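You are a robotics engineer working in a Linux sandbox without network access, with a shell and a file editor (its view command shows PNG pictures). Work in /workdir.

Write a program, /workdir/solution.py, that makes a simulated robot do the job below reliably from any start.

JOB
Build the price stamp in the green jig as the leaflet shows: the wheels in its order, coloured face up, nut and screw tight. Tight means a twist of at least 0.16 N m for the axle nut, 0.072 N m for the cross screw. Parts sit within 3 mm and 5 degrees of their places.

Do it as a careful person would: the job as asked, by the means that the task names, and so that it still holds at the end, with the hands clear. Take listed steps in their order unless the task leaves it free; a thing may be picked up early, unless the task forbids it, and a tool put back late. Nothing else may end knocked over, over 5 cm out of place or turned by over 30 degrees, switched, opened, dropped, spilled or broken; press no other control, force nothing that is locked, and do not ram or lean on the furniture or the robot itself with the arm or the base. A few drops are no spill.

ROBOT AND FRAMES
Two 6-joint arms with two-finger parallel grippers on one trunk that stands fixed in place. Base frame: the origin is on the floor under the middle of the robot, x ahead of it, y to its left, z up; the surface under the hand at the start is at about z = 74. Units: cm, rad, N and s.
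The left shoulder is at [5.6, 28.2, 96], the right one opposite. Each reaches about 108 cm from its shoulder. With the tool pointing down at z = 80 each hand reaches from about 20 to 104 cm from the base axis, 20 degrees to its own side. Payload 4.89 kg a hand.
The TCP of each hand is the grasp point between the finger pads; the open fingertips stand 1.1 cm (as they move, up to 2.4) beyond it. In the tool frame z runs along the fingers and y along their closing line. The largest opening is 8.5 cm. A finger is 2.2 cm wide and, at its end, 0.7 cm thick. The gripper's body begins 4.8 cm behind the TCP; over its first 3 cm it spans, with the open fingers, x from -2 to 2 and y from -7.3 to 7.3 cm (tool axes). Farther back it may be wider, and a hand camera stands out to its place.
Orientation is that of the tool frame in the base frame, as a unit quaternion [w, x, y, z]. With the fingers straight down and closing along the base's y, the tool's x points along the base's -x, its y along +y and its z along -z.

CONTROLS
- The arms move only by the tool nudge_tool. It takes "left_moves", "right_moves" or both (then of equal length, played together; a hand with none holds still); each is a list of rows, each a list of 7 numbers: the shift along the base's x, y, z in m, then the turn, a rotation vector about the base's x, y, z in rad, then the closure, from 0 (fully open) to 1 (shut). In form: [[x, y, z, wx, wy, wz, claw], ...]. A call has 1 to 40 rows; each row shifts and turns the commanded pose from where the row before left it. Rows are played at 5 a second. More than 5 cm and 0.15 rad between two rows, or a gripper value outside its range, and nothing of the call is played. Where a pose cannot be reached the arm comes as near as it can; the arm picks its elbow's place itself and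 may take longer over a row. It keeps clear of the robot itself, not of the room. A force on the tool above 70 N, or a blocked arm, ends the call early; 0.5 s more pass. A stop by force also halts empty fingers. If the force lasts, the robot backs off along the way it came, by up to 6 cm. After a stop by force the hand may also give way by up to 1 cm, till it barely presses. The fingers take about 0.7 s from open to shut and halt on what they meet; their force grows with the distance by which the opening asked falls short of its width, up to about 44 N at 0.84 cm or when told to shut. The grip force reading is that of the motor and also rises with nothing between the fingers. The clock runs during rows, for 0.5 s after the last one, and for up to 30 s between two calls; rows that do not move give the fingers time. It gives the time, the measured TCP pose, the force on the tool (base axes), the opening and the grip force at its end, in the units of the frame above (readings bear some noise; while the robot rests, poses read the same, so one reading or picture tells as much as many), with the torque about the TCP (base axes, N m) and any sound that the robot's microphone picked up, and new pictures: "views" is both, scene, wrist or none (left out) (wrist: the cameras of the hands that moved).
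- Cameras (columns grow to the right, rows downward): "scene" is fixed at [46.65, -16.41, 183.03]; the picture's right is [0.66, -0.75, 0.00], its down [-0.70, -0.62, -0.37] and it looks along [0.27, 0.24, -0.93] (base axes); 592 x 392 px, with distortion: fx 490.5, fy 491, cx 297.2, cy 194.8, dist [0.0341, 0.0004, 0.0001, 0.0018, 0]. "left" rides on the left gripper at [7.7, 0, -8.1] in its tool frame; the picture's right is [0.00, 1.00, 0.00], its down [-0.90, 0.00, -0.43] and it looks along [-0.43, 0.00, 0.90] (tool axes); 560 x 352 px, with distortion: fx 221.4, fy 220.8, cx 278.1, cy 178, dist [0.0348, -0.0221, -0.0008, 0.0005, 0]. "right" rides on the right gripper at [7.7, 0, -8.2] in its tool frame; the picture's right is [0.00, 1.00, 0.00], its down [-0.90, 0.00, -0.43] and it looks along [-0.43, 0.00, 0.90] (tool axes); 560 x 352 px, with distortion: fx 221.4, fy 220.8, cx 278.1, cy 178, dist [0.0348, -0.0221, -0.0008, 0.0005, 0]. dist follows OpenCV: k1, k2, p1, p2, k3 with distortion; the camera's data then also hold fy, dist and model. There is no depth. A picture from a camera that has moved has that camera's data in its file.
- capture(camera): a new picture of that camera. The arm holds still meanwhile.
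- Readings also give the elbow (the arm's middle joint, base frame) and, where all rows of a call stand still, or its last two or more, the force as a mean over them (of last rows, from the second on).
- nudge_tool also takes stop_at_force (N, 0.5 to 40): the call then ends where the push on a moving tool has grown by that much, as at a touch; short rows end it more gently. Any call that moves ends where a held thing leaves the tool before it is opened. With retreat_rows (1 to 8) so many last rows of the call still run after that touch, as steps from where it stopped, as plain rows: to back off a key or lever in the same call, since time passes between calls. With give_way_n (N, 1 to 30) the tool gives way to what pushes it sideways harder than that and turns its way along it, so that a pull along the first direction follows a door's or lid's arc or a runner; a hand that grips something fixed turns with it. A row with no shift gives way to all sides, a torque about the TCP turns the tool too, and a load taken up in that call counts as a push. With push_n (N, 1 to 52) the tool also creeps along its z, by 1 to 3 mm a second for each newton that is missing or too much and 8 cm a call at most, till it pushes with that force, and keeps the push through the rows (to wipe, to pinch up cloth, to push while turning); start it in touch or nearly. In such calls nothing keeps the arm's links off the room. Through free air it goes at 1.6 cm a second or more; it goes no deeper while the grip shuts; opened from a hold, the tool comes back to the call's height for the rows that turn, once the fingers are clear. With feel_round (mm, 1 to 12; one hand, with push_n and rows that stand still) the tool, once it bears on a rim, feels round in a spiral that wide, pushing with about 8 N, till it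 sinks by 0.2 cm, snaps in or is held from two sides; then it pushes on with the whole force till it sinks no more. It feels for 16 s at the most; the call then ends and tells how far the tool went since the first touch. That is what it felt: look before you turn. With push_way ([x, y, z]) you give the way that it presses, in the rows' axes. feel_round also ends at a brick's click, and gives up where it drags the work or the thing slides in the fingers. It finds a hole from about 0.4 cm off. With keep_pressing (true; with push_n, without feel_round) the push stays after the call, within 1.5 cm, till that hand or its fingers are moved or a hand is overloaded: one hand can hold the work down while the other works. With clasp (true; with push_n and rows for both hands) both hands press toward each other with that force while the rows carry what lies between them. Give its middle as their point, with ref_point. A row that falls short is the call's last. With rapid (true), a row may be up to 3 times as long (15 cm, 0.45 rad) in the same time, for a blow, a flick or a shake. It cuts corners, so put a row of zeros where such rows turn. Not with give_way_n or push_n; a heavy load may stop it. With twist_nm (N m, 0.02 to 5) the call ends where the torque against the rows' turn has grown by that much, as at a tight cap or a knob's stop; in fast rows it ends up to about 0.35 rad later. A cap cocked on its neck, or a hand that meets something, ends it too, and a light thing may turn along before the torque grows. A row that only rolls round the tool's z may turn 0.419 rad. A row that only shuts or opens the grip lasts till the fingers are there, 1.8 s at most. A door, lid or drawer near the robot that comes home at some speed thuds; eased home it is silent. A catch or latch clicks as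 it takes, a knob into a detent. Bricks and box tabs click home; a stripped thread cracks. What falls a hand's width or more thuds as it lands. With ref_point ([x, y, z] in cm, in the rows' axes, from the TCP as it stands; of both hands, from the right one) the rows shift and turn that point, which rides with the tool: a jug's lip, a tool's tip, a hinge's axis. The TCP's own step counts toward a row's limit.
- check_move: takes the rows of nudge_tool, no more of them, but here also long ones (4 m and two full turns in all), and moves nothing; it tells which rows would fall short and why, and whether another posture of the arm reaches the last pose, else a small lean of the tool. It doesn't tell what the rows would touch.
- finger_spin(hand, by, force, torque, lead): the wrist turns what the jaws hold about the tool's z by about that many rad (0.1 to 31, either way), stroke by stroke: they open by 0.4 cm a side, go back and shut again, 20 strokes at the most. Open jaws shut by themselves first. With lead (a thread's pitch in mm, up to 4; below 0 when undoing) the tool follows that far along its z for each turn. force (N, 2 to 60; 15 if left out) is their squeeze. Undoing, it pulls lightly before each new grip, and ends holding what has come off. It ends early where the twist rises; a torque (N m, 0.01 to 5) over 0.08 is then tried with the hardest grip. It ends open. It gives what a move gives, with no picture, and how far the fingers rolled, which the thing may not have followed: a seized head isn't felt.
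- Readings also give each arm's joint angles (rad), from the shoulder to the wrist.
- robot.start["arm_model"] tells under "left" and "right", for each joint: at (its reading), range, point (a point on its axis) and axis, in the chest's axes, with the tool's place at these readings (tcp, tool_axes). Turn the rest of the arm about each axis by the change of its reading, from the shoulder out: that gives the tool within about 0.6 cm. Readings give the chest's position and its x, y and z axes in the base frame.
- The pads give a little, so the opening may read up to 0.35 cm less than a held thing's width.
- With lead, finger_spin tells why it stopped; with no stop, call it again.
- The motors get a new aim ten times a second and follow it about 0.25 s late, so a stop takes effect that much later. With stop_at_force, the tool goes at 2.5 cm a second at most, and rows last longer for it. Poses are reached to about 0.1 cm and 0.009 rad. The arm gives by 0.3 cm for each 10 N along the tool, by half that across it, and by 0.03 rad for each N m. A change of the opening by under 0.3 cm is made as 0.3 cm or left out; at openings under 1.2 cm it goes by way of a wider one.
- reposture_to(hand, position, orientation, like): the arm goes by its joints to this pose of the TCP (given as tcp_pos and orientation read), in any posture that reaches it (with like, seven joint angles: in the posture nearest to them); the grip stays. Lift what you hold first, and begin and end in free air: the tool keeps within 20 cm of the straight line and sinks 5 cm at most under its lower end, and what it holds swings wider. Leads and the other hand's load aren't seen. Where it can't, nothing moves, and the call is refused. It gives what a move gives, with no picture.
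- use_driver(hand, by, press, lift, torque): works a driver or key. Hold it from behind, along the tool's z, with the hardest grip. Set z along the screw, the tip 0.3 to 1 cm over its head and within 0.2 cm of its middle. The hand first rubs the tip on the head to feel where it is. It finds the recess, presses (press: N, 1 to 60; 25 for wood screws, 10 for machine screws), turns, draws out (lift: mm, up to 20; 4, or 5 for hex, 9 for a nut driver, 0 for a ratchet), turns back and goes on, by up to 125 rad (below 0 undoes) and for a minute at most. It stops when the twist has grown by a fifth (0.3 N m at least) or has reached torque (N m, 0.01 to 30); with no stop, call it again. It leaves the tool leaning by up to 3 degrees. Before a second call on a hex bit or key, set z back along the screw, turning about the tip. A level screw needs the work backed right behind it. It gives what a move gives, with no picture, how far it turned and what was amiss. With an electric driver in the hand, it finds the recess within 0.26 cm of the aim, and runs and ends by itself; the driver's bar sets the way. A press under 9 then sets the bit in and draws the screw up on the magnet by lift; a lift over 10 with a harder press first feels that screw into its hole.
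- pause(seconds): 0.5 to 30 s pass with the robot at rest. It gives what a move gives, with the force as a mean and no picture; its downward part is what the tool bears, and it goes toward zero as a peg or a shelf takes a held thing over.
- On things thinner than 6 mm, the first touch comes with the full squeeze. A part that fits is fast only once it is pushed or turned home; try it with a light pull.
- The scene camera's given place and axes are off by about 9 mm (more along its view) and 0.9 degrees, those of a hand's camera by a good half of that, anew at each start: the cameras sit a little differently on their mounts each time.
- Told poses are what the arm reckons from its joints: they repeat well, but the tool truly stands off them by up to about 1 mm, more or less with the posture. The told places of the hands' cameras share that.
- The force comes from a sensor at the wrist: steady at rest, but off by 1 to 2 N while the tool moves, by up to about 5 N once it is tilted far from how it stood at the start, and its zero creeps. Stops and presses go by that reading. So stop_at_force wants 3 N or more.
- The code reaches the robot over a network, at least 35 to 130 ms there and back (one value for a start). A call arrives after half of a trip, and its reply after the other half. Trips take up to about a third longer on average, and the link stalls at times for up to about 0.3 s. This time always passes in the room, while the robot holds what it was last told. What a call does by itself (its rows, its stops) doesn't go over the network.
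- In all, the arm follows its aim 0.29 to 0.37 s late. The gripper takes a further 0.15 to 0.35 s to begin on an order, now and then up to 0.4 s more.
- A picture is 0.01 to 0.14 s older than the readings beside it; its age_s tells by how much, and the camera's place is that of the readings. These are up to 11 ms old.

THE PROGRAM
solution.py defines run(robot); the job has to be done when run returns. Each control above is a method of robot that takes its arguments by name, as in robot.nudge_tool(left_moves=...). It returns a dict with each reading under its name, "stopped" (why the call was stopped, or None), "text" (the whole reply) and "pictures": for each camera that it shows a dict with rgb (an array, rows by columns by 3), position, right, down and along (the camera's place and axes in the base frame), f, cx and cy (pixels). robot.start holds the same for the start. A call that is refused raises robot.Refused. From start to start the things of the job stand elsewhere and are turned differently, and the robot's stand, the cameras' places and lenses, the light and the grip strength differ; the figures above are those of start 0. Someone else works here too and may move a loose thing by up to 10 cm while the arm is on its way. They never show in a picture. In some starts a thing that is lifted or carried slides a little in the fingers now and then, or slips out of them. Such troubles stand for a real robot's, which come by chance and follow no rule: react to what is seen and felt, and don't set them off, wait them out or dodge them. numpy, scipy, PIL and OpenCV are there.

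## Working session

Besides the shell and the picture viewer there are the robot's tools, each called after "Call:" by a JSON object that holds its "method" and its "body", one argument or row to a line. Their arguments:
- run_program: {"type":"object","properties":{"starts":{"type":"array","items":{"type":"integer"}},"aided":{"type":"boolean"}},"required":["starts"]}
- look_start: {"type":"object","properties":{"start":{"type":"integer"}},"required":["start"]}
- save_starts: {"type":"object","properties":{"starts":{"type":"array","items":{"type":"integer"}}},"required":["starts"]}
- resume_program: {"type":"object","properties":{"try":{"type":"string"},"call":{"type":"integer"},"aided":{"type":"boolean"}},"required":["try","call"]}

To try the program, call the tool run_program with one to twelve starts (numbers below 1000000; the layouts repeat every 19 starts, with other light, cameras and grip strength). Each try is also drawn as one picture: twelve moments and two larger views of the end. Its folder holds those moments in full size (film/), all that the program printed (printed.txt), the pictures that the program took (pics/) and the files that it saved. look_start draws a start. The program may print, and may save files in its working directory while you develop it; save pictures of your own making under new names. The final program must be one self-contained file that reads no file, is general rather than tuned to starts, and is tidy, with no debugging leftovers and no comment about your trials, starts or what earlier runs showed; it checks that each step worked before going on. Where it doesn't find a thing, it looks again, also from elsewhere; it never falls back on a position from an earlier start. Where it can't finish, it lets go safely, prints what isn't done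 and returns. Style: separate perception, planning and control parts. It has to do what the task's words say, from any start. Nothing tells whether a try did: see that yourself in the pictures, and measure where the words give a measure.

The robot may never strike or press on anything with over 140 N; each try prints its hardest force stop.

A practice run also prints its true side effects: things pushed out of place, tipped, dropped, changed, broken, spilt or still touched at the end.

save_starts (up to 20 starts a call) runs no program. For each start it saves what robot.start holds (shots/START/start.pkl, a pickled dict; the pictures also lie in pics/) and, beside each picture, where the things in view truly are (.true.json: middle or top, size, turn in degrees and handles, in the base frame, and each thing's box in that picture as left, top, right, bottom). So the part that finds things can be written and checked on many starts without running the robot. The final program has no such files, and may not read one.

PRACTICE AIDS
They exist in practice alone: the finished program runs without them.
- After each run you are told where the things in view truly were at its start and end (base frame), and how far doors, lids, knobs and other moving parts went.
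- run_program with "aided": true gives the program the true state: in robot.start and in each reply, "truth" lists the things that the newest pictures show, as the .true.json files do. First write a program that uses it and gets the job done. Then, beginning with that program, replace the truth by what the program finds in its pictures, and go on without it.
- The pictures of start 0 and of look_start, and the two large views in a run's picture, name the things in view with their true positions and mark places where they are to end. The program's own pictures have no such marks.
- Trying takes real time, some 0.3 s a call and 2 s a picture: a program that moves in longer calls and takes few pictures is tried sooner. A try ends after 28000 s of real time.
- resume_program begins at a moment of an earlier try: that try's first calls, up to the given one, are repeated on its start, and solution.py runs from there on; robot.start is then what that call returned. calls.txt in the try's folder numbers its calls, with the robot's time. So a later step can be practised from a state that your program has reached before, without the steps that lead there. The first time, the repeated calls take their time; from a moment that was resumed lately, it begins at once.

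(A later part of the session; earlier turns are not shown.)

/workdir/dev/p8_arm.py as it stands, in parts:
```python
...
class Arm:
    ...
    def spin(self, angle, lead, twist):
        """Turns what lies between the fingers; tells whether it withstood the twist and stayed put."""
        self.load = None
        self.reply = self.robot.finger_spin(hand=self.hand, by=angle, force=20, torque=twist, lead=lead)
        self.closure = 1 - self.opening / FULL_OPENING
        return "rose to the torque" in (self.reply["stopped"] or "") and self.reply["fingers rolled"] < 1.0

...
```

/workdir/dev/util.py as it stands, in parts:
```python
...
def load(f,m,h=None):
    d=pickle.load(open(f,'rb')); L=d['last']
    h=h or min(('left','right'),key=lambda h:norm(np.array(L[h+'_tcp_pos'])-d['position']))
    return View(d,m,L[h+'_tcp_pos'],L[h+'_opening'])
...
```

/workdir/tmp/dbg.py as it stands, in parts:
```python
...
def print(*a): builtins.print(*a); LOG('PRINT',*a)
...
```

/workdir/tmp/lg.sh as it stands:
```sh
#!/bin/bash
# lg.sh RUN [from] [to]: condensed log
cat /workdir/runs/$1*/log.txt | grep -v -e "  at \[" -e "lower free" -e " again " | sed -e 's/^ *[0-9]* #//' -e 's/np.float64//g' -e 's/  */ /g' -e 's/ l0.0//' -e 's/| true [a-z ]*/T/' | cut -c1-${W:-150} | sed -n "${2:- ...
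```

```bash
cd /workdir; W=170 tmp/lg.sh 045_start97 | sed -n '/STEP cross/,/STEP screwdriver/p'
```

```text
587 STEP cross screw 
614 survey (93, (0, 0)) [589, 591, 593, 595, 597, 599, 604, 606, 608, 610, 612, 614]
614 leads cross screw Screw 12 [([93.0, -17.0], 0.81), ([61.0, -30.0], 0.22), ([62.0, -25.0], 0.14), ([62.0, -32.0], 0.14)] 7s
619 seen cross screw 1 [ 93.02 -16.64 74. ] y172.0 z [-0. -0. 1.] s0.70 [617, 619] T[93.0, -16.5, 74.4] y-12.0 l79
619 grasp right [ 93. -16.79 76.63] h82 t18 w 1.81 STAGE leeway 9.00 0 0.0s
626 lower touch [ 93.01 -16.79 76.56] over last -0.07 op 2.89
627 shut right 1.79 gf 31.0
628 lay at [54.54 7.46 76.6 ] h30 t18 0.4s
629 STOP nudge_tool stopped in row 6 (right hand): the held thing left the tool; the commanded pose is now the measured one
629 TEXT heard: thud
629 PRINT cross screw: it slipped out of the fingers; trying again
636 leads cross screw Screw 2 [([89.0, -14.0], 0.73), ([71.0, -17.0], 0.12), ([62.0, -26.0], 0.04), ([62.0, -33.0], 0.0)] 2s
640 seen cross screw 2 [ 88.73 -14.15 74. ] y27.0 z [ 0. -0. 1.] s0.73 [638, 640] T[88.8, -14.1, 74.3] y118.0 l79
640 PRINT cross screw: it lies where no hand can take it; trying again
644 seen cross screw 2 [ 88.73 -14.11 74. ] y34.0 z [0. 0. 1.] s0.74 [642, 644] T[88.8, -14.1, 74.3] y118.0 l79
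644 PRINT cross screw: it lies where no hand can take it; trying again
648 seen cross screw 2 [ 88.73 -14.15 74. ] y30.0 z [-0. 0. 1.] s0.79 [646, 648] T[88.8, -14.1, 74.3] y118.0 l79
648 PRINT cross screw: it lies where no hand can take it; trying again
652 seen cross screw 2 [ 88.65 -14.15 74. ] y30.0 z [0. 0. 1.] s0.72 [650, 652] T[88.8, -14.1, 74.3] y118.0 l79
652 PRINT cross screw: it lies where no hand can take it; trying again
656 seen cross screw 2 [ 88.69 -14.11 74. ] y34.0 z [-0. 0. 1.] s0.70 [654, 656] T[88.8, -14.1, 74.3] y118.0 l79
656 PRINT cross screw: it lies where no hand can take it; trying again
660 seen cross screw 2 [ 88.69 -14.18 74. ] y23.0 z [0. 0. 1.] s0.76 [658, 660] T[88.8, -14.1, 74.3] y118.0 l79
660 PRINT cross screw: it lies where no hand can take it; trying again
664 seen cross screw 2 [ 88.69 -14.18 74. ] y38.0 z [0. 0. 1.] s0.67 [662, 664] T[88.8, -14.1, 74.3] y118.0 l79
664 PRINT cross screw: it lies where no hand can take it; trying again
668 seen cross screw 2 [ 88.69 -14.1 74. ] y30.0 z [ 0. -0. 1.] s0.78 [666, 668] T[88.8, -14.1, 74.3] y118.0 l79
668 PRINT cross screw: it lies where no hand can take it; trying again
672 seen cross screw 2 [ 88.73 -14.18 74. ] y26.0 z [0. 0. 1.] s0.74 [670, 672] T[88.8, -14.1, 74.3] y118.0 l79
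672 PRINT cross screw: it lies where no hand can take it; trying again
676 seen cross screw 2 [ 88.69 -14.22 74. ] y26.0 z [0. 0. 1.] s0.73 [674, 676] T[88.8, -14.1, 74.3] y118.0 l79
676 PRINT cross screw: it lies where no hand can take it; trying again
680 seen cross screw 2 [ 88.69 -14.11 74. ] y38.0 z [0. 0. 1.] s0.70 [678, 680] T[88.8, -14.1, 74.3] y118.0 l79
680 PRINT cross screw: it lies where no hand can take it; trying again
684 seen cross screw 2 [ 88.69 -14.23 74. ] y14.0 z [0. 0. 1.] s0.66 [682, 684] T[88.8, -14.1, 74.3] y118.0 l79
684 grasp right [ 88.86 -14.93 76.6 ] h-76 t36 w 1.81 STAGE leeway 9.00 0 0.1s
694 lower touch [ 88.92 -14.92 76.55] over last -0.05 op 2.89
695 shut right 1.86 gf 31.1
696 lay at [55.34 7.92 76.6 ] h30 t36 0.5s
699 lower touch [55.32 7.85 76.6 ] over last 0.00 op 1.86
709 seen cross screw 2 [54.69 7.33 74. ] y132.0 z [-0. 0. 1.] s0.66 [706, 709] T[54.7, 7.5, 74.3] y-138.0 l80
709 grasp right [55.28 6.68 76.41] h-48 t0 w 0.4 direct leeway 4.96 0 0.0s
719 lower touch [55.28 6.65 76.42] over last 0.01 op 1.48
720 shut right 0.42 gf 26.5
723 held 723 [ 0.1 0.01 -0. ] [-0. 0. -0.] s0.68
732 shut left 0.87 gf 30.8
740 held 740 [0.07 0.09 0. ] [-0. 0. -0.] s0.66
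740 stamp [-0.07 -0. 0. ] s0.82
740 goal [69.64 9.21 84.81] h1 t0 seat [69.69 9.31 81.13] y90.5
742 lower touch [69.68 9.24 84.69] over last -0.12 op 0.87
748 spin 10.001 5 [69.77, 9.24, 84.4] [-0.4, -0.3, 0.0] [0.03, -0.1, 0.02] op 1.48
749 spin 10.001 5 [69.82, 9.2, 84.35] [-0.3, 0.2, -0.4] [-0.04, -0.11, 0.05] op 1.48
751 STEP screwdriver 
```

```bash
cd /workdir; W=150 tmp/lg.sh 045_start105 | sed -n '/STEP handle block *$/,/STEP red/p' | head -75; W=150 tmp/lg.sh 045_start99 | sed -n '/STEP screwdriver/,$p'
```

```text
109 STEP handle block 
116 seen handle block 1 [ 41.1 -14.91 74.14] y-11.3 l7.2 z [ 0.12 -0.03 0.99] s0.65 [114, 116] T[44.6, -15.6, 76.9] y-11.0 l8
116 grasp right [ 41.83 -15.06 80.06] h-11 t7 w 2.6 direct leeway 2.10 847 0.1s
125 shut right 2.61 gf 25.0
129 held 129 [-0.13 0.07 -0.01] [-0.08 -0.51 0.65] s0.60
129 stamp [ 0.09 0.05 -0. ] s0.91
129 goal [64.79 9.33 81.24] h-90 t1 seat [64.84 9.23 75.35] y-90.8
134 lower touch [64.79 9.37 82.4 ] over last 1.16 op 2.61
138 held 138 [ 0.03 0.02 -0.01] [-0.2 0.11 -0.15] s0.60
138 stamp [ 0.08 0.04 -0. ] s0.91
138 goal [64.79 9.3 81.23] h-90 t1 seat [64.83 9.22 75.35] y-90.7
140 lower touch [64.79 9.31 82.39] over last 1.16 op 2.61
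141 PRINT handle block: it would not go in; trying again
141 lay at [47.75 5.79 80.12] h-89 t18 0.6s
144 lower touch [47.73 5.88 80.08] over last -0.04 op 2.61
152 seen handle block 1 [47.69 7.66 74.49] y-89.7 l17.8 z [-0. -0.31 0.95] s0.71 [150, 152] T[47.7, 3.7, 76.5] y-90.0 l18
152 grasp right [47.66 5.83 80.17] h90 t18 w 2.6 direct leeway 3.22 180 0.1s
162 shut right 2.61 gf 25.0
166 held 166 [0.09 0.05 0. ] [-0.03 0.48 0.46] s0.67
166 stamp [-0.02 -0.07 -0. ] s0.82
166 goal [64.84 9.2 81.34] h91 t1 seat [64.79 9.1 75.35] y-90.0
171 lower touch [64.75 9.22 81.39] over last 0.05 op 2.61
179 check [64.79 9.14 75.36] y-89.7 l0.4 off [ 0.03 -0.02 0. ] s0.75 [177, 179] T[64.8, 6.0, 78.5] y-89.0 l0
179 STEP red wheel 
741 STEP screwdriver 
741 leads screwdriver Screwdriver 12 [([67.0, -27.0], 0.81), ([75.0, 11.0], 0.39), ([67.0, -26.0], 0.0), ([80.0, -58.0], 0.0)] 6s
748 seen screwdriver 1 [ 67.26 -27.42 74.5 ] y89.0 l0.4 z [0. 0.01 1. ] s0.88 [746, 748] T[67.3, -27.5, 76.1] y-90.0 l0
748 grasp right [ 67.25 -27.75 77.3 ] h-91 t0 w 2.95 direct leeway 1.17 364 0.0s
757 shut right 2.91 gf 28.9
760 held 760 [-0.03 0.02 -0. ] [0.28 0.16 0.48] s0.73
766 shut left 3.12 gf 28.9
773 held 773 [0.07 0.15 0. ] [-0.89 -0.36 -2.77] s0.73
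773 stamp [-0.17 -0.02 -0. ] s0.73
773 goal [74.83 4.26 91.54] h1 t1 seat [74.72 4.27 83.01] y93.8
778 STOP use_driver the bit has found no recess
778 driver [74.71, 4.26, 90.9] [0.9, -0.2, -0.9] [0.04, 0.14, 0.0] op 3.12 turned: 1.937 / stopped: the bit has found no recess
781 held 781 [-0.07 -0.06 -0. ] [ 0.5 0.85 -0.43] s0.71
781 stamp [-0.15 -0.04 -0. ] s0.74
781 goal [74.65 4.22 91.54] h1 t1 seat [74.73 4.25 83. ] y94.1
786 STOP use_driver the bit has found no recess
786 driver [74.78, 4.43, 89.69] [0.4, -0.3, 0.9] [0.03, 0.06, 0.01] op 3.07 turned: 6.336 / stopped: the bit has found no recess
789 held 789 [-3.49 0.17 0.45] [ -0.92 -23.97 -0.36] s0.73
789 PRINT screwdriver: it has shifted in the fingers; trying again
791 held 791 [0.01 0.04 0. ] [-0.18 0.08 -0.18] s0.63
797 shut right 0.0 gf 18.0
799 lay at [60.03 4.69 83.64] h26 t23 0.5s
811 seen screwdriver 1 [57.6 7.31 74.5 ] y-83.3 l1.4 z [-0. 0.02 1. ] s0.00 [809, 811] T[54.5, 6.8, 74.9] y-108.0 l166
811 leads screwdriver Screwdriver 1 [([54.0, 7.0], 0.87), ([78.0, 1.0], 0.0)] 1s
815 seen screwdriver 1 [54.43 6.82 74. ] y71.5 l0.4 z [0. 0.01 1. ] s0.84 [813, 815] T[54.5, 6.8, 74.9] y-108.0 l166
815 grasp right [54.32 6.5 76.8 ] h-108 t0 w 2.95 direct leeway 9.00 0 0.0s
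826 shut right 2.91 gf 28.6
828 STOP nudge_tool stopped in row 15 (right hand): the held thing left the tool; the commanded pose is now the measured one
828 TEXT heard: thud
828 PRINT screwdriver: it slipped out of the fingers; trying again
835 leads screwdriver Screwdriver 2 [([57.0, 9.0], 0.8), ([76.0, 1.0], 0.0)] 1s
840 seen screwdriver 1 [56.5 9.01 74. ] y-94.9 l0.8 z [0. 0.01 1. ] s0.64 [838, 840] T[56.2, 9.1, 75.4] y91.0 l78
840 grasp right [56.54 9.4 76.79] h85 t1 w 2.95 direct leeway 9.00 0 0.0s
849 shut right 2.59 gf 28.9
852 held 852 [-0.06 0. -0. ] [-0.01 -0.74 1.36] s0.63
858 shut left 3.36 gf 29.0
865 held 865 [-1.86 0.17 -0.73] [ -1.12 -18.32 -0.65] s0.68
865 PRINT screwdriver: it has shifted in the fingers; trying again
867 held 867 [-0.02 -0.01 -0.01] [ 0.6 -0.02 -1.54] s0.71
876 shut right 3.23 gf 28.7
880 lay at [60.06 2.58 76.83] h-0 t1 0.8s
884 lower touch [60.13 2.6 77.12] over last 0.29 op 2.59
892 seen screwdriver 1 [59.96 2.66 74. ] y178.2 l0.2 z [ 0. -0. 1.] s0.73 [890, 892] T[60.0, 3.0, 75.4] y6.0 l78
892 grasp right [60.32 2.65 76.8 ] h-2 t0 w 2.95 direct leeway 6.36 0 0.0s
903 shut right 2.59 gf 29.1
906 held 906 [ 0.07 -0.12 -0.18] [ 7.54 1.26 -2.4 ] s0.67
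915 shut left 3.36 gf 28.6
922 held 922 [0.02 0.08 0. ] [-0.37 -0.3 0.45] s0.57
922 stamp [-0.06 -0.08 -0. ] s0.76
922 goal [74.91 4.2 91.58] h-0 t1 seat [74.74 4.21 83.01] y97.1
924 STOP use_driver the twist has grown
924 driver [74.9, 4.19, 90.69] [0.9, 0.1, 0.9] [0.06, 0.07, 0.02] op 3.36 turned: 0.052 / stopped: the twist has grown
927 held 927 [ 0.02 -0. 0. ] [-0.11 0.13 0.69] s0.56
927 stamp [-0.1 -0.09 -0. ] s0.84
927 goal [74.88 4.22 91.59] h-0 t1 seat [74.71 4.2 83.01] y96.6
932 STOP use_driver the twist has grown
932 driver [74.86, 4.24, 90.68] [0.8, 0.2, 0.9] [0.04, 0.09, 0.0] op 3.36 turned: 0.052 / stopped: the twist has grown
935 held 935 [-1.79 0.1 -0.81] [ -1.05 -18.02 2.22] s0.69
944 shut right 3.23 gf 29.1
949 held 949 [-0.08 0.01 0. ] [ 0. -0.58 1.24] s0.70
953 lower touch [ 67.17 -27.69 77.65] over last 0.34 op 2.59
961 check [74.74 4.23 75.36] y-93.0 l0.3 off [ 0.09 -0.05 0.01] s0.89 [959, 961] T[74.6, 1.0, 78.5] y-93.0 l0
961 cover [74.83 8.53 81.64] y-90.5 l1.1 s0.89 T[74.8, 6.2, 81.8] y-91.0 l0
972 shut left 2.8 gf 28.2
980 check [74.78 4.22 75.29] y-90.5 l0.4 off [ 0.11 -0.01 -0.06] s0.83 [978, 980] T[74.8, 1.1, 78.5] y-90.0 l0
980 cover [74.67 8.57 81.55] y-87.6 l1.4 s0.72 T[74.8, 6.2, 81.8] y-88.0 l0
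980 PRINT The stamp is built.
```

```bash
cd /workdir; export OMP_NUM_THREADS=1 OPENBLAS_NUM_THREADS=1; cat > tmp/t88.py <<'E'
import pickle,glob,re,os,numpy as np
np.set_printoptions(precision=2,suppress=True,linewidth=170,sign=' ')
A=[];B=[];C=[];D=[]
for d in sorted(glob.glob('/workdir/runs/04[135]_*')):
    L=open(d+'/log.txt').read().split('\n')
    on=False;spin=[];first=True;ins=None;res=[]
    for l in L:
        if 'STEP cross screw' in l: on=1
        if 'STEP screwdriver' in l: on=2
        if not on: continue
        m=re.search(r' spin .*?\[([-\d., ]+)\]',l)
        if m: spin.append(np.array(eval(m.group(1)))[:2])
        m=re.search(r'#(\d+) +goal .* seat \[([-\d. ]+)\]',l)
        if m and on==1: ins=np.array(m.group(2).split(),float)[:2]
        if m and on==2 and spin:
            t=[t for t in pickle.load(open(d+'/w%04d.pkl'%int(m.group(1)),'rb'))['truth'] if t['name']=='cross screw']
            if t and first:
                t=np.array(t[0]['centre'][:2]); a=np.array(m.group(2).split(),float)[:2]; s=np.mean(spin[-2:],0); first=False
                A.append(a-t);B.append(s-t);C.append(ins-t); line=(os.path.basename(d),'aim',a-t,'spin',s-t,'ins',ins-t)
        m=re.search(r'driver \[.*turned: ([\d.]+)(.*)',l)
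        if m: res.append(m.group(1)[:4]+('!' if 'recess' in m.group(2) else ''))
    if not first: print(*line,*res)
for n,X in (('aim',A),('spin',B),('ins',C),('mean',(np.array(A)+B)/2)): X=np.array(X); print(n,X.mean(0),X.std(0),np.hypot(*X.T).max())
E
python tmp/t88.py
```

```text
041_start70 aim [-0.06 -0.03] spin [-0.02 -0.07] ins [ 0.01  0.07] 15.8 11.2
041_start71 aim [-0.07  0.02] spin [-0.02 -0.04] ins [-0.14  0.04] 0.03
041_start72 aim [-0.12 -0.15] spin [-0.03 -0.15] ins [-0.06 -0.11] 0.03
041_start73 aim [ 0.01  0.08] spin [ 0.    0.05] ins [ 0.1  0.1] 0.03
041_start74 aim [ 0.03  0.05] spin [ 0.04 -0.09] ins [ 0.12  0.11] 0.05
041_start75 aim [-0.03  0.02] spin [-0.   -0.08] ins [ 0.02 -0.04] 13.9 2.32
041_start76 aim [-0.07  0.09] spin [ 0.01  0.03] ins [ 0.09  0.05] 15.6 12.1
041_start77 aim [-0.06 -0.06] spin [-0.06 -0.01] ins [-0.03  0.05] 0.05
041_start78 aim [ 0.1   0.09] spin [ 0.07  0.08] ins [ 0.09  0.15] 9.82 3.35
041_start79 aim [ 0.04  0.06] spin [ 0.04 -0.01] ins [ 0.05  0.18] 0.05
041_start80 aim [-0.15 -0.05] spin [-0.05 -0.16] ins [-0.05 -0.08] 14.6 0.57
043_start82 aim [ 0.01  0.06] spin [-0.03  0.  ] ins [ 0.04  0.07] 13.7 4.45 0.05
043_start83 aim [-0.02  0.04] spin [-0.01  0.  ] ins [ 0.05  0.02] 12.6 3.64 0.05
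043_start84 aim [ 0.01  0.  ] spin [-0.03  0.04] ins [ 0.07  0.05] 12.4 4.83 0.03
043_start85 aim [ 0.02  0.05] spin [-0.08 -0.01] ins [ 0.07  0.01] 0.0! 14.5 0.03
043_start87 aim [ 0.11  0.04] spin [-0.05  0.12] ins [-0.03  0.03] 0.52 8.41 4.92 0.03
043_start88 aim [-0.09  0.09] spin [-0.08  0.03] ins [ 0.07  0.08] 13.2 2.77 0.05
043_start89 aim [-0.05 -0.01] spin [-0.05 -0.08] ins [ 0.05 -0.02] 14.0 3.82 0.05
043_start90 aim [-0.02  0.07] spin [-0.07  0.07] ins [ 0.    0.07] 8.41 6.75 0.03
043_start91 aim [ 0.    0.09] spin [-0.    0.04] ins [ 0.16  0.06] 14.2 2.49 0.03
043_start92 aim [ 0.07  0.04] spin [-0.03  0.09] ins [-0.01  0.12] 12.5 4.95 0.05
043_start93 aim [ 0.07  0.08] spin [ 0.02  0.02] ins [ 0.12  0.06] 14.4 4.85 0.03
045_start100 aim [ 0.07  0.  ] spin [ 0.03  0.02] ins [ 0.08  0.09] 14.9 2.23 0.05
045_start101 aim [ 0.14  0.06] spin [ 0.01 -0.01] ins [ 0.19  0.05] 14.2 2.49 0.03
045_start102 aim [-0.08 -0.04] spin [-0.09 -0.01] ins [ 0.03  0.  ] 15.8 1.83 0.05
045_start103 aim [ 0.07  0.02] spin [ 0.02 -0.05] ins [-0.03  0.03] 2.63! 0.52 5.18 0.55
045_start104 aim [ 0.01  0.05] spin [-0.05  0.09] ins [ 0.1   0.11] 8.43 7.59 0.05
045_start105 aim [-0.01  0.1 ] spin [ 0.04  0.03] ins [ 0.1   0.17] 14.9 2.53 0.05
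045_start94 aim [ 0.  0.] spin [-0.  -0.1] ins [ 0.04 -0.03] 15.9 0.76 0.03
045_start95 aim [ 0.05  0.02] spin [-0.02 -0.08] ins [ 0.07  0.04] 14.2 4.34 0.05
045_start96 aim [ 0.02  0.05] spin [ 0. -0.] ins [ 0.02  0.07] 12.3 5.35 0.05
045_start97 aim [-0.07  0.11] spin [-0.01  0.02] ins [-0.11  0.11] 15.8 2.25 0.03
045_start98 aim [ 0.01  0.14] spin [ 0.03  0.05] ins [ 0.01  0.14] 0.89! 11.4 0.05
045_start99 aim [-0.08 -0.03] spin [-0.1   0.05] ins [ 0.01  0.03] 1.93! 6.33! 0.05 0.05
aim [-0.    0.03] [ 0.07  0.06] 0.1920937271229797
spin [-0.02 -0.  ] [ 0.04  0.07] 0.1676305461424014
ins [ 0.04  0.06] [ 0.07  0.06] 0.19723082923316446
mean [-0.01  0.01] [ 0.05  0.06] 0.16547280743372755
```

```bash
cd /workdir; ls; wc -l dev/p*.py; cat dev/mk.sh; cat dev/p7_planning.py
```

```text
__pycache__
dev
pics
runs
shots
solution.py
start0
tmp
    88 dev/p0_geometry.py
    84 dev/p1_camera.py
   129 dev/p2_solids.py
    85 dev/p3_models.py
   207 dev/p4_fitting.py
   172 dev/p5_finding.py
   439 dev/p5z_parts.py
    77 dev/p6_kinematics.py
   398 dev/p7_planning.py
   148 dev/p8_arm.py
   523 dev/p9_control.py
  2350 total
#!/bin/bash
# mk.sh tail.py : parts + an experiment -> solution.py
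cd /workdir; cat dev/p[0-9]*_*.py "$@" > solution.py; python3 -c "import ast;ast.parse(open('/workdir/solution.py').read())"
# ======================================================================================
# Planning: keeping clear of things
# ======================================================================================

CRUISE = TABLE + 11.0
MARGIN = 1.0
FULL_OPENING, PALM = 8.51, 4.8


class Setback(Exception):
    """A step did not work out, but may be tried again."""


class Slip(Setback):
    """The load has left the fingers."""


class Impasse(Exception):
    """The job can't be finished."""


@functools.lru_cache(maxsize=256)
def hand_bulk(opening):
    """The hand with its body and the housing of its camera."""
    return Shape([*hand_shape(opening).solids, prism(rectangle(-2, 2, -3.8, 3.8), -7.8, -PALM),
                  prism(rectangle(-5.8, 10.3, -2.6, 2.6), -13, -7.4)])


class Rig:
    """An arm as it is to move: its links, its hand at some opening, and its load in the tool frame."""

    def __init__(self, arm, opening, load=None):
        self.arm, self.linkage, self.load = arm, arm.linkage, load
        self.shape = hand_bulk(round(opening, 1))
        self.hull = np.vstack([self.shape.corners, self.shape.points[::15], *([load.points[::5]] if load else [])])

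    def spheres(self, tool):
        """Centres and radii that cover it all, or None out of reach."""
        links = self.linkage.posture(tool)
        return links and (np.vstack([links[0], apply(tool, self.hull)]), np.append(links[1], np.zeros(len(self.hull))))

    def raised(self, tool, level=CRUISE):
        return shifted(tool, EZ * max(0.0, level - apply(tool, self.hull)[:, 2].min()))

    def leeway(self, tool, points, with_load=False):
        """How far the hand stays from the points as it comes straight down to the pose."""
        gaps = [9.0]
        points = points[np.linalg.norm(points - tool[:3, 3], axis=1) < 17]
        for height in (0, 1.5, 3, 5, 8) if len(points) else ():
            local = apply(inverse(shifted(tool, EZ * height)), points)
            gaps.append(-self.shape.depth(local).max())
            if with_load:
                gaps.append(-self.load.shape.depth(apply(inverse(self.load.frame), local)).max())
        return min(gaps)


class Room:
    """What stands in the arms' way. All but walls, leaflet and arms stays under the cruising height."""

    def __init__(self):
        self.jig, self.walls, self.easels = None, [], []
        self.parked = {}
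        self.stamp = []
        self.strays = {}

    def bodies(self, but=None):
        return [body for body in (self.jig, *self.stamp, *self.strays.values()) if body and body is not but]

    def points(self, but=None):
        return np.vstack([np.zeros((0, 3)), *(body.points[::2] for body in self.bodies(but))])

    def blockers(self, but=None):
        return self.easels + self.bodies(but)

    @contextlib.contextmanager
    def including(self, part):
        """Counts the part in with the stamp for the time being."""
        self.stamp.append(part)
        try:
            yield
        finally:
            self.stamp.remove(part)

    def holds(self, point):
        """Whether a point lies in the work area round the jig."""
        x, y, _ = apply(inverse(self.jig.frame), point)
        return -70 < x < 70 and -42 < y < 45 and all(point @ normal < offset for normal, offset in self.walls)

    def clearance(self, rig, tool):
        """How far all of the rig stays from the walls, the leaflet and the other arm, which is parked."""
        spheres = rig.spheres(tool)
        if not spheres:
            return -math.inf
        centres, radii = spheres
        gaps = [offset - centres @ normal for normal, offset in self.walls]
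        gaps += [-easel.shape.depth(apply(inverse(easel.frame), centres)) for easel in self.easels]
        gaps += [(cdist(centres, others) - sizes).min(1) - 2
                 for arm, (others, sizes) in self.parked.items() if arm is not rig.arm]
        return min((float((gap - radii).min()) for gap in gaps), default=math.inf)

    def admits(self, rig, tool, margin=MARGIN):
        return self.clearance(rig, tool) > margin and self.clearance(rig, rig.raised(tool)) > MARGIN

    def route(self, rig, start, goal):
        """Waypoints: up to the cruising height, across, drawing back where need be, and down."""
        least = min(MARGIN, self.clearance(rig, start) - 0.3, self.clearance(rig, goal) - 0.3)
        for extra, back, on in sorted(itertools.product((0, 3, 8), (0, 8, 16, 26), (0, 8, 16, 26)), key=sum):
            first, last = rig.raised(start, CRUISE + extra), rig.raised(goal, CRUISE + extra)
            across = [rig.raised(start), shifted(first, -EX * back), shifted(last, -EX * on), rig.raised(goal)]
            legs = [rig.linkage.between(a, b, 3.0, 0.2) for a, b in itertools.pairwise([start, *across, goal])]
            if (all(rig.raised(tool)[2, 3] < tool[2, 3] + 0.7 for leg in legs[1:-1] for tool in leg)
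                    and all(self.clearance(rig, tool) >= max(least, -1) for leg in legs for tool in leg[:-1])):
                return [*across, goal]
        raise Setback("the arm has no clear way")


# ======================================================================================
# Planning: where to look from
# ======================================================================================

def viewpoint(room, arm, target, heading, distance, tilt=0.0, level=TABLE + 4):
    """A clear pose in which the camera aims at the target, leaning as far as the reach demands; or None."""
    rig, camera = Rig(arm, FULL_OPENING), arm.mount.true
    across = rot(EZ * arm.linkage.bearing(pose(target, DOWN)))[:, 1]
    for lean, extra in itertools.product((0, 12, 24, 36), (0, 5)):
        axes = rot(across * -rad(lean)) @ tool_axes(heading, tilt)
        tool = rig.raised(pose(target - axes @ apply(camera, EZ * (distance + extra)), axes), level)
        eye = apply(tool, camera[:3, 3])
        if (room.admits(rig, tool) and rig.leeway(tool, room.points()) > 1.5
                and not any(easel.hides(eye, np.array([target]), 0.5)[0] for easel in room.easels)):
            return tool
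    return None


def close_viewpoints(room, arm, target, distance, first, blockers, tilt=0.0):
    """Two poses that show the target from well apart, or None; first is the heading that is tried first."""
    tools, sights = [], []
    for turn in (0, 70, -70, 35, -35, 105, -105, 140, -140):
        tool = viewpoint(room, arm, target, first + rad(turn), distance, tilt)
        if tool is None:
            continue
        eye = apply(tool, arm.mount.true[:3, 3])
        apart = all(unit(eye - target) @ sight < math.cos(rad(19)) for sight in sights)
        if apart and not any(body.hides(eye, np.array([target]), 0.6)[0] for body in blockers):
            tools.append(tool)
            sights.append(unit(eye - target))
        if len(tools) == 2:
            return tools
    return None


# ======================================================================================
# Planning: the steps of the job, and how to hold each part
# ======================================================================================

NUT_TWIST, SCREW_TWIST = 0.22, 0.11


@dataclass(eq=False)
class Pinch:
    """A way to hold a part: where the fingertips go in its frame, and the tool's headings and tilts there.
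    At a thin part they sink on past that point, unless the floor stops them. A part that may twist
    between them is still held at its narrowest. A part that lies in a wrong attitude is taken with the tool
    tilted one way, and laid down with the tool tilted the other way."""
    point: tuple
    width: float
    opening: float
    headings: tuple = tuple(range(0, 360, 15))
    sink: float = 0.0
    tilts: tuple = (0, 10, -10, 18, -18, 27, -27, 36, -36)
    narrowest: float = None
    attitude: np.ndarray = field(default_factory=UPRIGHT.copy)
    laying_tilt: float = None

    def holds_at(self, opening):
        least = self.narrowest or self.width
        return 0.94 * least - 0.12 < opening < 1.06 * self.width + 0.12

    def tool(self, heading, tilt):
        """The tool's pose in the part's frame. A tilted hand holds with the lower corners of its pads."""
        axes, up = self.attitude.T @ tool_axes(heading, tilt), self.attitude[2]
        along = min(0.85, 2 * abs(tilt))
        tips = self.point - axes[:, 0] * math.copysign(along, tilt) + up * (1.1 - along) * abs(math.sin(tilt))
        return pose(tips - axes[:, 2] * fingertip(self.width), axes)


def turning(attitude, point, width, toward, *tilts):
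    """Pinches that turn a part out of that attitude, one for each pair of tilts: at taking, with the fingertips
    toward those headings, and at laying. A last one only fetches it to where there is room for that."""
    def pinch(turns, taking, laying):
        headings = tuple(heading + turn for heading in toward for turn in turns)
        return Pinch(point, width, width + 1.4, headings, 0.0, (taking,), None, attitude, laying)

    return [*(pinch([180 * (taking < 0)], taking, laying) for taking, laying in tilts), pinch([0, 180], 0, 0)]


BY_AXLE = Pinch((0, 0, 5.8), 0.8, 3.0)
BY_BLOCK = Pinch((0, 0, 3.6), 2.6, 4.5, (0, 180))
BY_BLOCK_ENDS = Pinch((0, 0, 4.5), 3.2, 5.0, (90, 270))
BY_WHEEL = Pinch((0, 0, 0.15), 3.95, 5.1)
BY_SPACER = Pinch((0, 0, 0.04), 2.55, 3.6, sink=0.35)
BY_COVER = Pinch((2.3, 0, 0.04), 3.0, 4.2, (0, 180), 0.15)
BY_NUT = Pinch((0, 0, 0.3), 2.78, 3.9)
BY_SHANK = Pinch((-0.88, 0, 0), 0.4, 1.5, (180,), 0.35, (0,))
BY_HEAD = Pinch((0.69, 0, 0), 0.87, 1.8, (0, 180), 0.35, narrowest=0.4)
BY_LENGTH = [Pinch((0, aside, 0), 1.81, 2.9, (90, 270), 0.35, (0,), 0.4) for aside in (0, 0.45, -0.45)]
BY_LENGTH_TILTED = Pinch((0, 0, 0), 1.81, 2.9, (90, 270), 0.35, narrowest=0.4)
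BY_HEAD_FROM_ABOVE = Pinch((0, 0, 0.94), 0.87, 1.8)
BY_HEAD_END_ON = Pinch((0, 0, SHANK - 0.2), 0.87, 1.8, laying_tilt=30)
BY_NECK = Pinch((-0.35, 0, 0.45), 2.95, 4.3, (180,), narrowest=2.55)
BY_HANDLE = Pinch((2.6, 0, 0.6), 3.5, 4.8, (0, 180), narrowest=3.1)
BY_HANDLE_ENDS = Pinch((2.1, 0, 1.7), 5.05, 6.2, (90, 270), tilts=(0,))
BY_HANDLE_END_ON = Pinch((0, 0, 6.2), 3.45, 4.7, narrowest=3.1)
BY_KNOB = Pinch((6.3, 0, 2.3), 2.7, 4.4, (0, 180))

RIGHTING_PLATE = [pinch for side in (1, -1) for pinch in turning(
    ON_EDGE_AND_AXLE[side], (0, -0.55 * side, 5.6), 0.8, [90 * side], (-40, 52), (38, -54))]
RIGHTING_BLOCK = turning(ON_BACK, (-1.0, 0, 5.8), 2.6, [0], (-38, 50), (38, -50))[:2] + [
    pinch for side in (1, -1) for pinch in (
        *turning(ON_SIDE[side], (0, -side, 5.9), 3.2, [90 * side], (-38, 50), (38, -50)),
        *turning(UPSIDE_DOWN, (0, -0.7 * side, 1.6), 3.2, [-90 * side], (40, -48)))]
RIGHTING_WHEEL = [*turning(UPSIDE_DOWN, (0, 0, 0.75), 4.0, range(0, 360, 18), (-47, 43)),
                  *turning(ON_RIM, (1.3, 0, 1.5), 4.0, [180], (40, -45), (-48, 35))]
RIGHTING_NUT = [*turning(UPSIDE_DOWN, (0, 0, 1.25), 2.78, range(0, 360, 15), (-48, 42)),
                *turning(ON_RIM, (0.9, 0, 1.9), 2.78, [180], (35, -45), (-46, 34))]
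RIGHTING_SCREW = turning(ON_HEAD, (0.1, 0, 0.35), 0.4, range(0, 360, 15), (-30, 25))


@dataclass
class Thread:
    """How the fingers screw a part down: the hold, its way (cm), the lead (mm), the twist (N m),
    and the spells (rad) in which they turn it."""
    pinch: Pinch
    travel: float
    lead: float
    twist: float
    spells: tuple


@dataclass
class Step:
    """A part and its seat. Positions are in the frame of the axle plate as it lies in the jig."""
    kind: Kind
    pinches: tuple
    seat: tuple
    ledges: tuple
    aside: tuple
    heading: float = None
    thread: Thread = None
    end_on: Pinch = None

    @property
    def on_axle(self):
        return self.seat[0] == 0 and self.seat[2] > 0

    @property
    def let_go_under(self):
        """The height over its seat from which the part finds its own way down."""
        if self.kind is AXLE_PLATE:
            return 0.5
        return max(0.2, self.ledges[0] - 1) if self.on_axle else 0.2

    def accepts(self, offset):
        """Whether a part that is seen that far off its seat sits right, allowing for the camera's errors."""
        return (norm(offset[:2]) < (0.45 if self.on_axle else 0.3) and abs(offset[2]) < 0.28
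                and norm(offset[3:5]) < rad(1.3 if self.kind is AXLE_PLATE else 3.5)
                and (self.kind is not COVER_PLATE or abs(offset[5]) < rad(2.4)))

    def goal(self, plate, held):
        """The tool's pose with the part in its seat; a round part is turned to suit the hand."""
        seat = plate @ pose(self.seat)
        if self.heading is not None:
            turn = yaw_of(plate) + self.heading - split_axes((seat @ inverse(held))[:3, :3])[0]
            seat = seat @ level_pose((0, 0, 0), turn)
        return seat @ inverse(held)

    def hover(self, plate, goal):
        """The pose in which one picture shows both the part and where it goes."""
        return shifted(goal, plate[:3, :3] @ self.aside + EZ * (self.ledges[0] + 0.6))


def assembly_steps(wheel_order):
    """The leaflet's steps. Ledges are the heights over a seat at which a part may catch on its way down."""
    def on_axle(kind, pinches, height, aside=(3, 0, 0), heading=0.0, thread=None):
        ledges = tuple(top - height for top in (AXLE, AXLE - 1.85) if top > height + 0.3)
        return Step(kind, pinches, (0, 0, height), ledges, aside, heading, thread)

    steps = [Step(AXLE_PLATE, (BY_AXLE, *RIGHTING_PLATE), (0, 0, 0), (0.35,), (0, 0, 1.8)),
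             Step(HANDLE_BLOCK, (BY_BLOCK, BY_BLOCK_ENDS, *RIGHTING_BLOCK), (BLOCK_X, 0, PLATE), (0.82,), (0, 0, 2.0))]
    height = PLATE
    for tint in wheel_order:
        steps += [on_axle(WHEELS[tint], (BY_WHEEL, *RIGHTING_WHEEL), height),
                  on_axle(SPACER_RING, (BY_SPACER,), height + WHEEL)]
        height += WHEEL + SPACER
    return steps[:-1] + [
        on_axle(COVER_PLATE, (BY_COVER,), COVER_SEAT, (0, -3.5, 0.2), None),
        on_axle(AXLE_NUT, (BY_NUT, *RIGHTING_NUT), AXLE - 0.68, (0, 3, 0), math.pi / 2,
                Thread(BY_NUT, 0.8, 1.25, NUT_TWIST, (16.0,) * 8)),
        Step(CROSS_SCREW, (BY_SHANK, BY_HEAD, *BY_LENGTH, BY_LENGTH_TILTED, *RIGHTING_SCREW),
             (BLOCK_X, 0, COVER_SEAT + COVER - 0.82), (0.82, 0.49), (0, 1.5, 0), math.pi / 2,
             Thread(BY_HEAD_FROM_ABOVE, SHANK - 0.82, 0.01, 0.05, (10.0, 10.0)), BY_HEAD_END_ON),
        Step(SCREWDRIVER, (BY_NECK, BY_HANDLE, BY_HANDLE_ENDS), (BLOCK_X, 0, COVER_SEAT + COVER + SCREW - SHANK + 0.7),
             (0.0,), (0, 1.5, 0), math.pi / 2, None, BY_HANDLE_END_ON)]


@dataclass
class Grasp:
    """An arm's pose at a part. A direct one serves to fit the part; others only to lay it down elsewhere."""
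    arm: object
    pinch: Pinch
    tool: np.ndarray
    direct: bool


def serves(room, step, plate, rig, pinch):
    """Whether the rig can fit its load as it holds it."""
    if pinch is not step.pinches[0]:
        return False
    if step.end_on:
        return rig.arm.hand == "right" and lean_of(rig.load.frame @ pose(rotation=DOWN)) < 0.01
    goal = step.goal(plate, rig.load.frame)
    hover = step.hover(plate, goal)
    return (lean_of(goal @ pose(rotation=DOWN)) < rad(19 if step.kind is HANDLE_BLOCK else 5)
            and all(room.admits(rig, tool) and rig.linkage.spare(tool) > 1.5 for tool in (goal, hover)))


def plan_grasp(room, arms, step, plate, part, clutter, touched):
    """The best grasp: clear of what was seen or touched, upright, and fit for the step if there is such a one."""
    points = np.vstack([room.points(part), clutter, *touched])
    options = []
    pinches = [pinch for pinch in step.pinches if part.frame[2, :3] @ pinch.attitude[2] > math.cos(UPSET_LEAN)]
    for arm, (rank, pinch) in itertools.product(arms, enumerate(pinches)):
        for heading, tilt in itertools.product(pinch.headings, pinch.tilts):
            tool = part.frame @ pinch.tool(rad(heading), rad(tilt))
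            if arm.linkage.spare(tool) > 1.2 and lean_of(tool @ pose(rotation=DOWN)) < rad(max(40, abs(tilt) + 8)):
                laden = Rig(arm, pinch.width, Body(part.shape, inverse(tool) @ part.frame))
                direct = abs(tilt) < 19 and serves(room, step, plate, laden, pinch)
                cost = (2.5 * (not direct) + 0.3 * rank + 4 * (pinch.laying_tilt == 0) + abs(tilt) / 25
                        + 0.15 * abs(arm.linkage.roll(tool)) + 0.4 * (arm is not arms[0])
                        + (pinch is BY_AXLE) * (1 - math.sin(rad(heading))))
                options.append((cost, Grasp(arm, pinch, tool, direct), laden))
    best, least = None, 14.0
    for cost, grasp, laden in sorted(options, key=lambda option: option[0]):
        rig = Rig(grasp.arm, grasp.pinch.opening)
        if cost < least and room.admits(rig, grasp.tool, 0.15) and laden.spheres(laden.raised(grasp.tool)):
            leeway = rig.leeway(grasp.tool, points)
            cost += (1.2 * max(0.0, 1.2 - leeway) + 10 * max(0.0, 0.3 - leeway)
                     + 4 * max(0.0, MARGIN - room.clearance(rig, grasp.tool))
                     + sum(2 * (rig.leeway(grasp.tool, tips) < 0.15) for tips in touched))
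            if cost < least:
                best, least = grasp, cost
    if best is None:
        raise Setback("it lies where no hand can take it")
    return best


def plan_laying(room, rig, kind, clutter):
    """The tool's pose with its load at rest on a free spot in front of the jig."""
    points = np.vstack([room.points(), clutter])
    tree, options = cKDTree(points[:, :2]), []
    turns, rest = (-90, -120, -150) if kind.upright else (0, 30, -30), kind.at_rest
    if rig.arm.pinch.laying_tilt is not None:
        attitude = tool_axes(0, rad(rig.arm.pinch.laying_tilt)) @ rig.load.frame[:3, :3]
        turns, rest = (60, 90, 120), rig.load.shape.on_floor(attitude)
    for x, y, turn in itertools.product(range(-12, 20, 2), range(-13, -30, -2), range(-180, 180, 30)):
        place = room.jig.frame @ level_pose((x, y, 0), rad(turn)) @ rest
        tool = place @ inverse(rig.load.frame)
        free = tree.query(apply(place, rig.load.shape.corners[::6])[:, :2])[0].min()
        cost = (max(0.0, 5 - free) + math.hypot(x - 5, y + 16) / 20 + 0.7 * (turn not in turns)
                + 0.1 * abs(rig.linkage.roll(tool)))
        options.append((cost, tool))
    for _, tool in sorted(options, key=lambda option: option[0]):
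        if room.admits(rig, tool) and rig.leeway(tool, points, with_load=True) > 1:
            return tool
    raise Setback(f"there is no free spot for the {kind.name}")


def plan_nesting(goal, held):
    """The axle plate's way into its close pocket: round end first, drawn against the wall there, then levelled."""
    seat = goal @ held
    return [seat @ pose((x - 1.5, 0, z), rot(EY * -rad(tilt))) @ pose((1.5, 0, 0)) @ inverse(held)
            for x, z, tilt in ((0.9, 1.0, 15), (0.9, 0, 15), (-0.2, 0, 15), (-0.12, -0.03, 2), (-0.03, -0.06, 0))]


def plan_offering(room):
    """The right hand's pose as it offers a thing, thick end first, to the left."""
    axes = tool_axes(rad(-90), rad(-45))
    return pose(apply(room.jig.frame, (12, -19, 13)) - axes[:, 2] * fingertip(0.5), axes)


def plan_taking(upright, pinch):
    """The left hand's pose as it holds a thing end on; upright is the pose of its standing model."""
    along = -upright[:3, 2]
    back = unit(-EX + along * along[0])
    return pose(apply(upright, pinch.point) - along * fingertip(pinch.width),
                np.column_stack([back, np.cross(along, back), along]))
```

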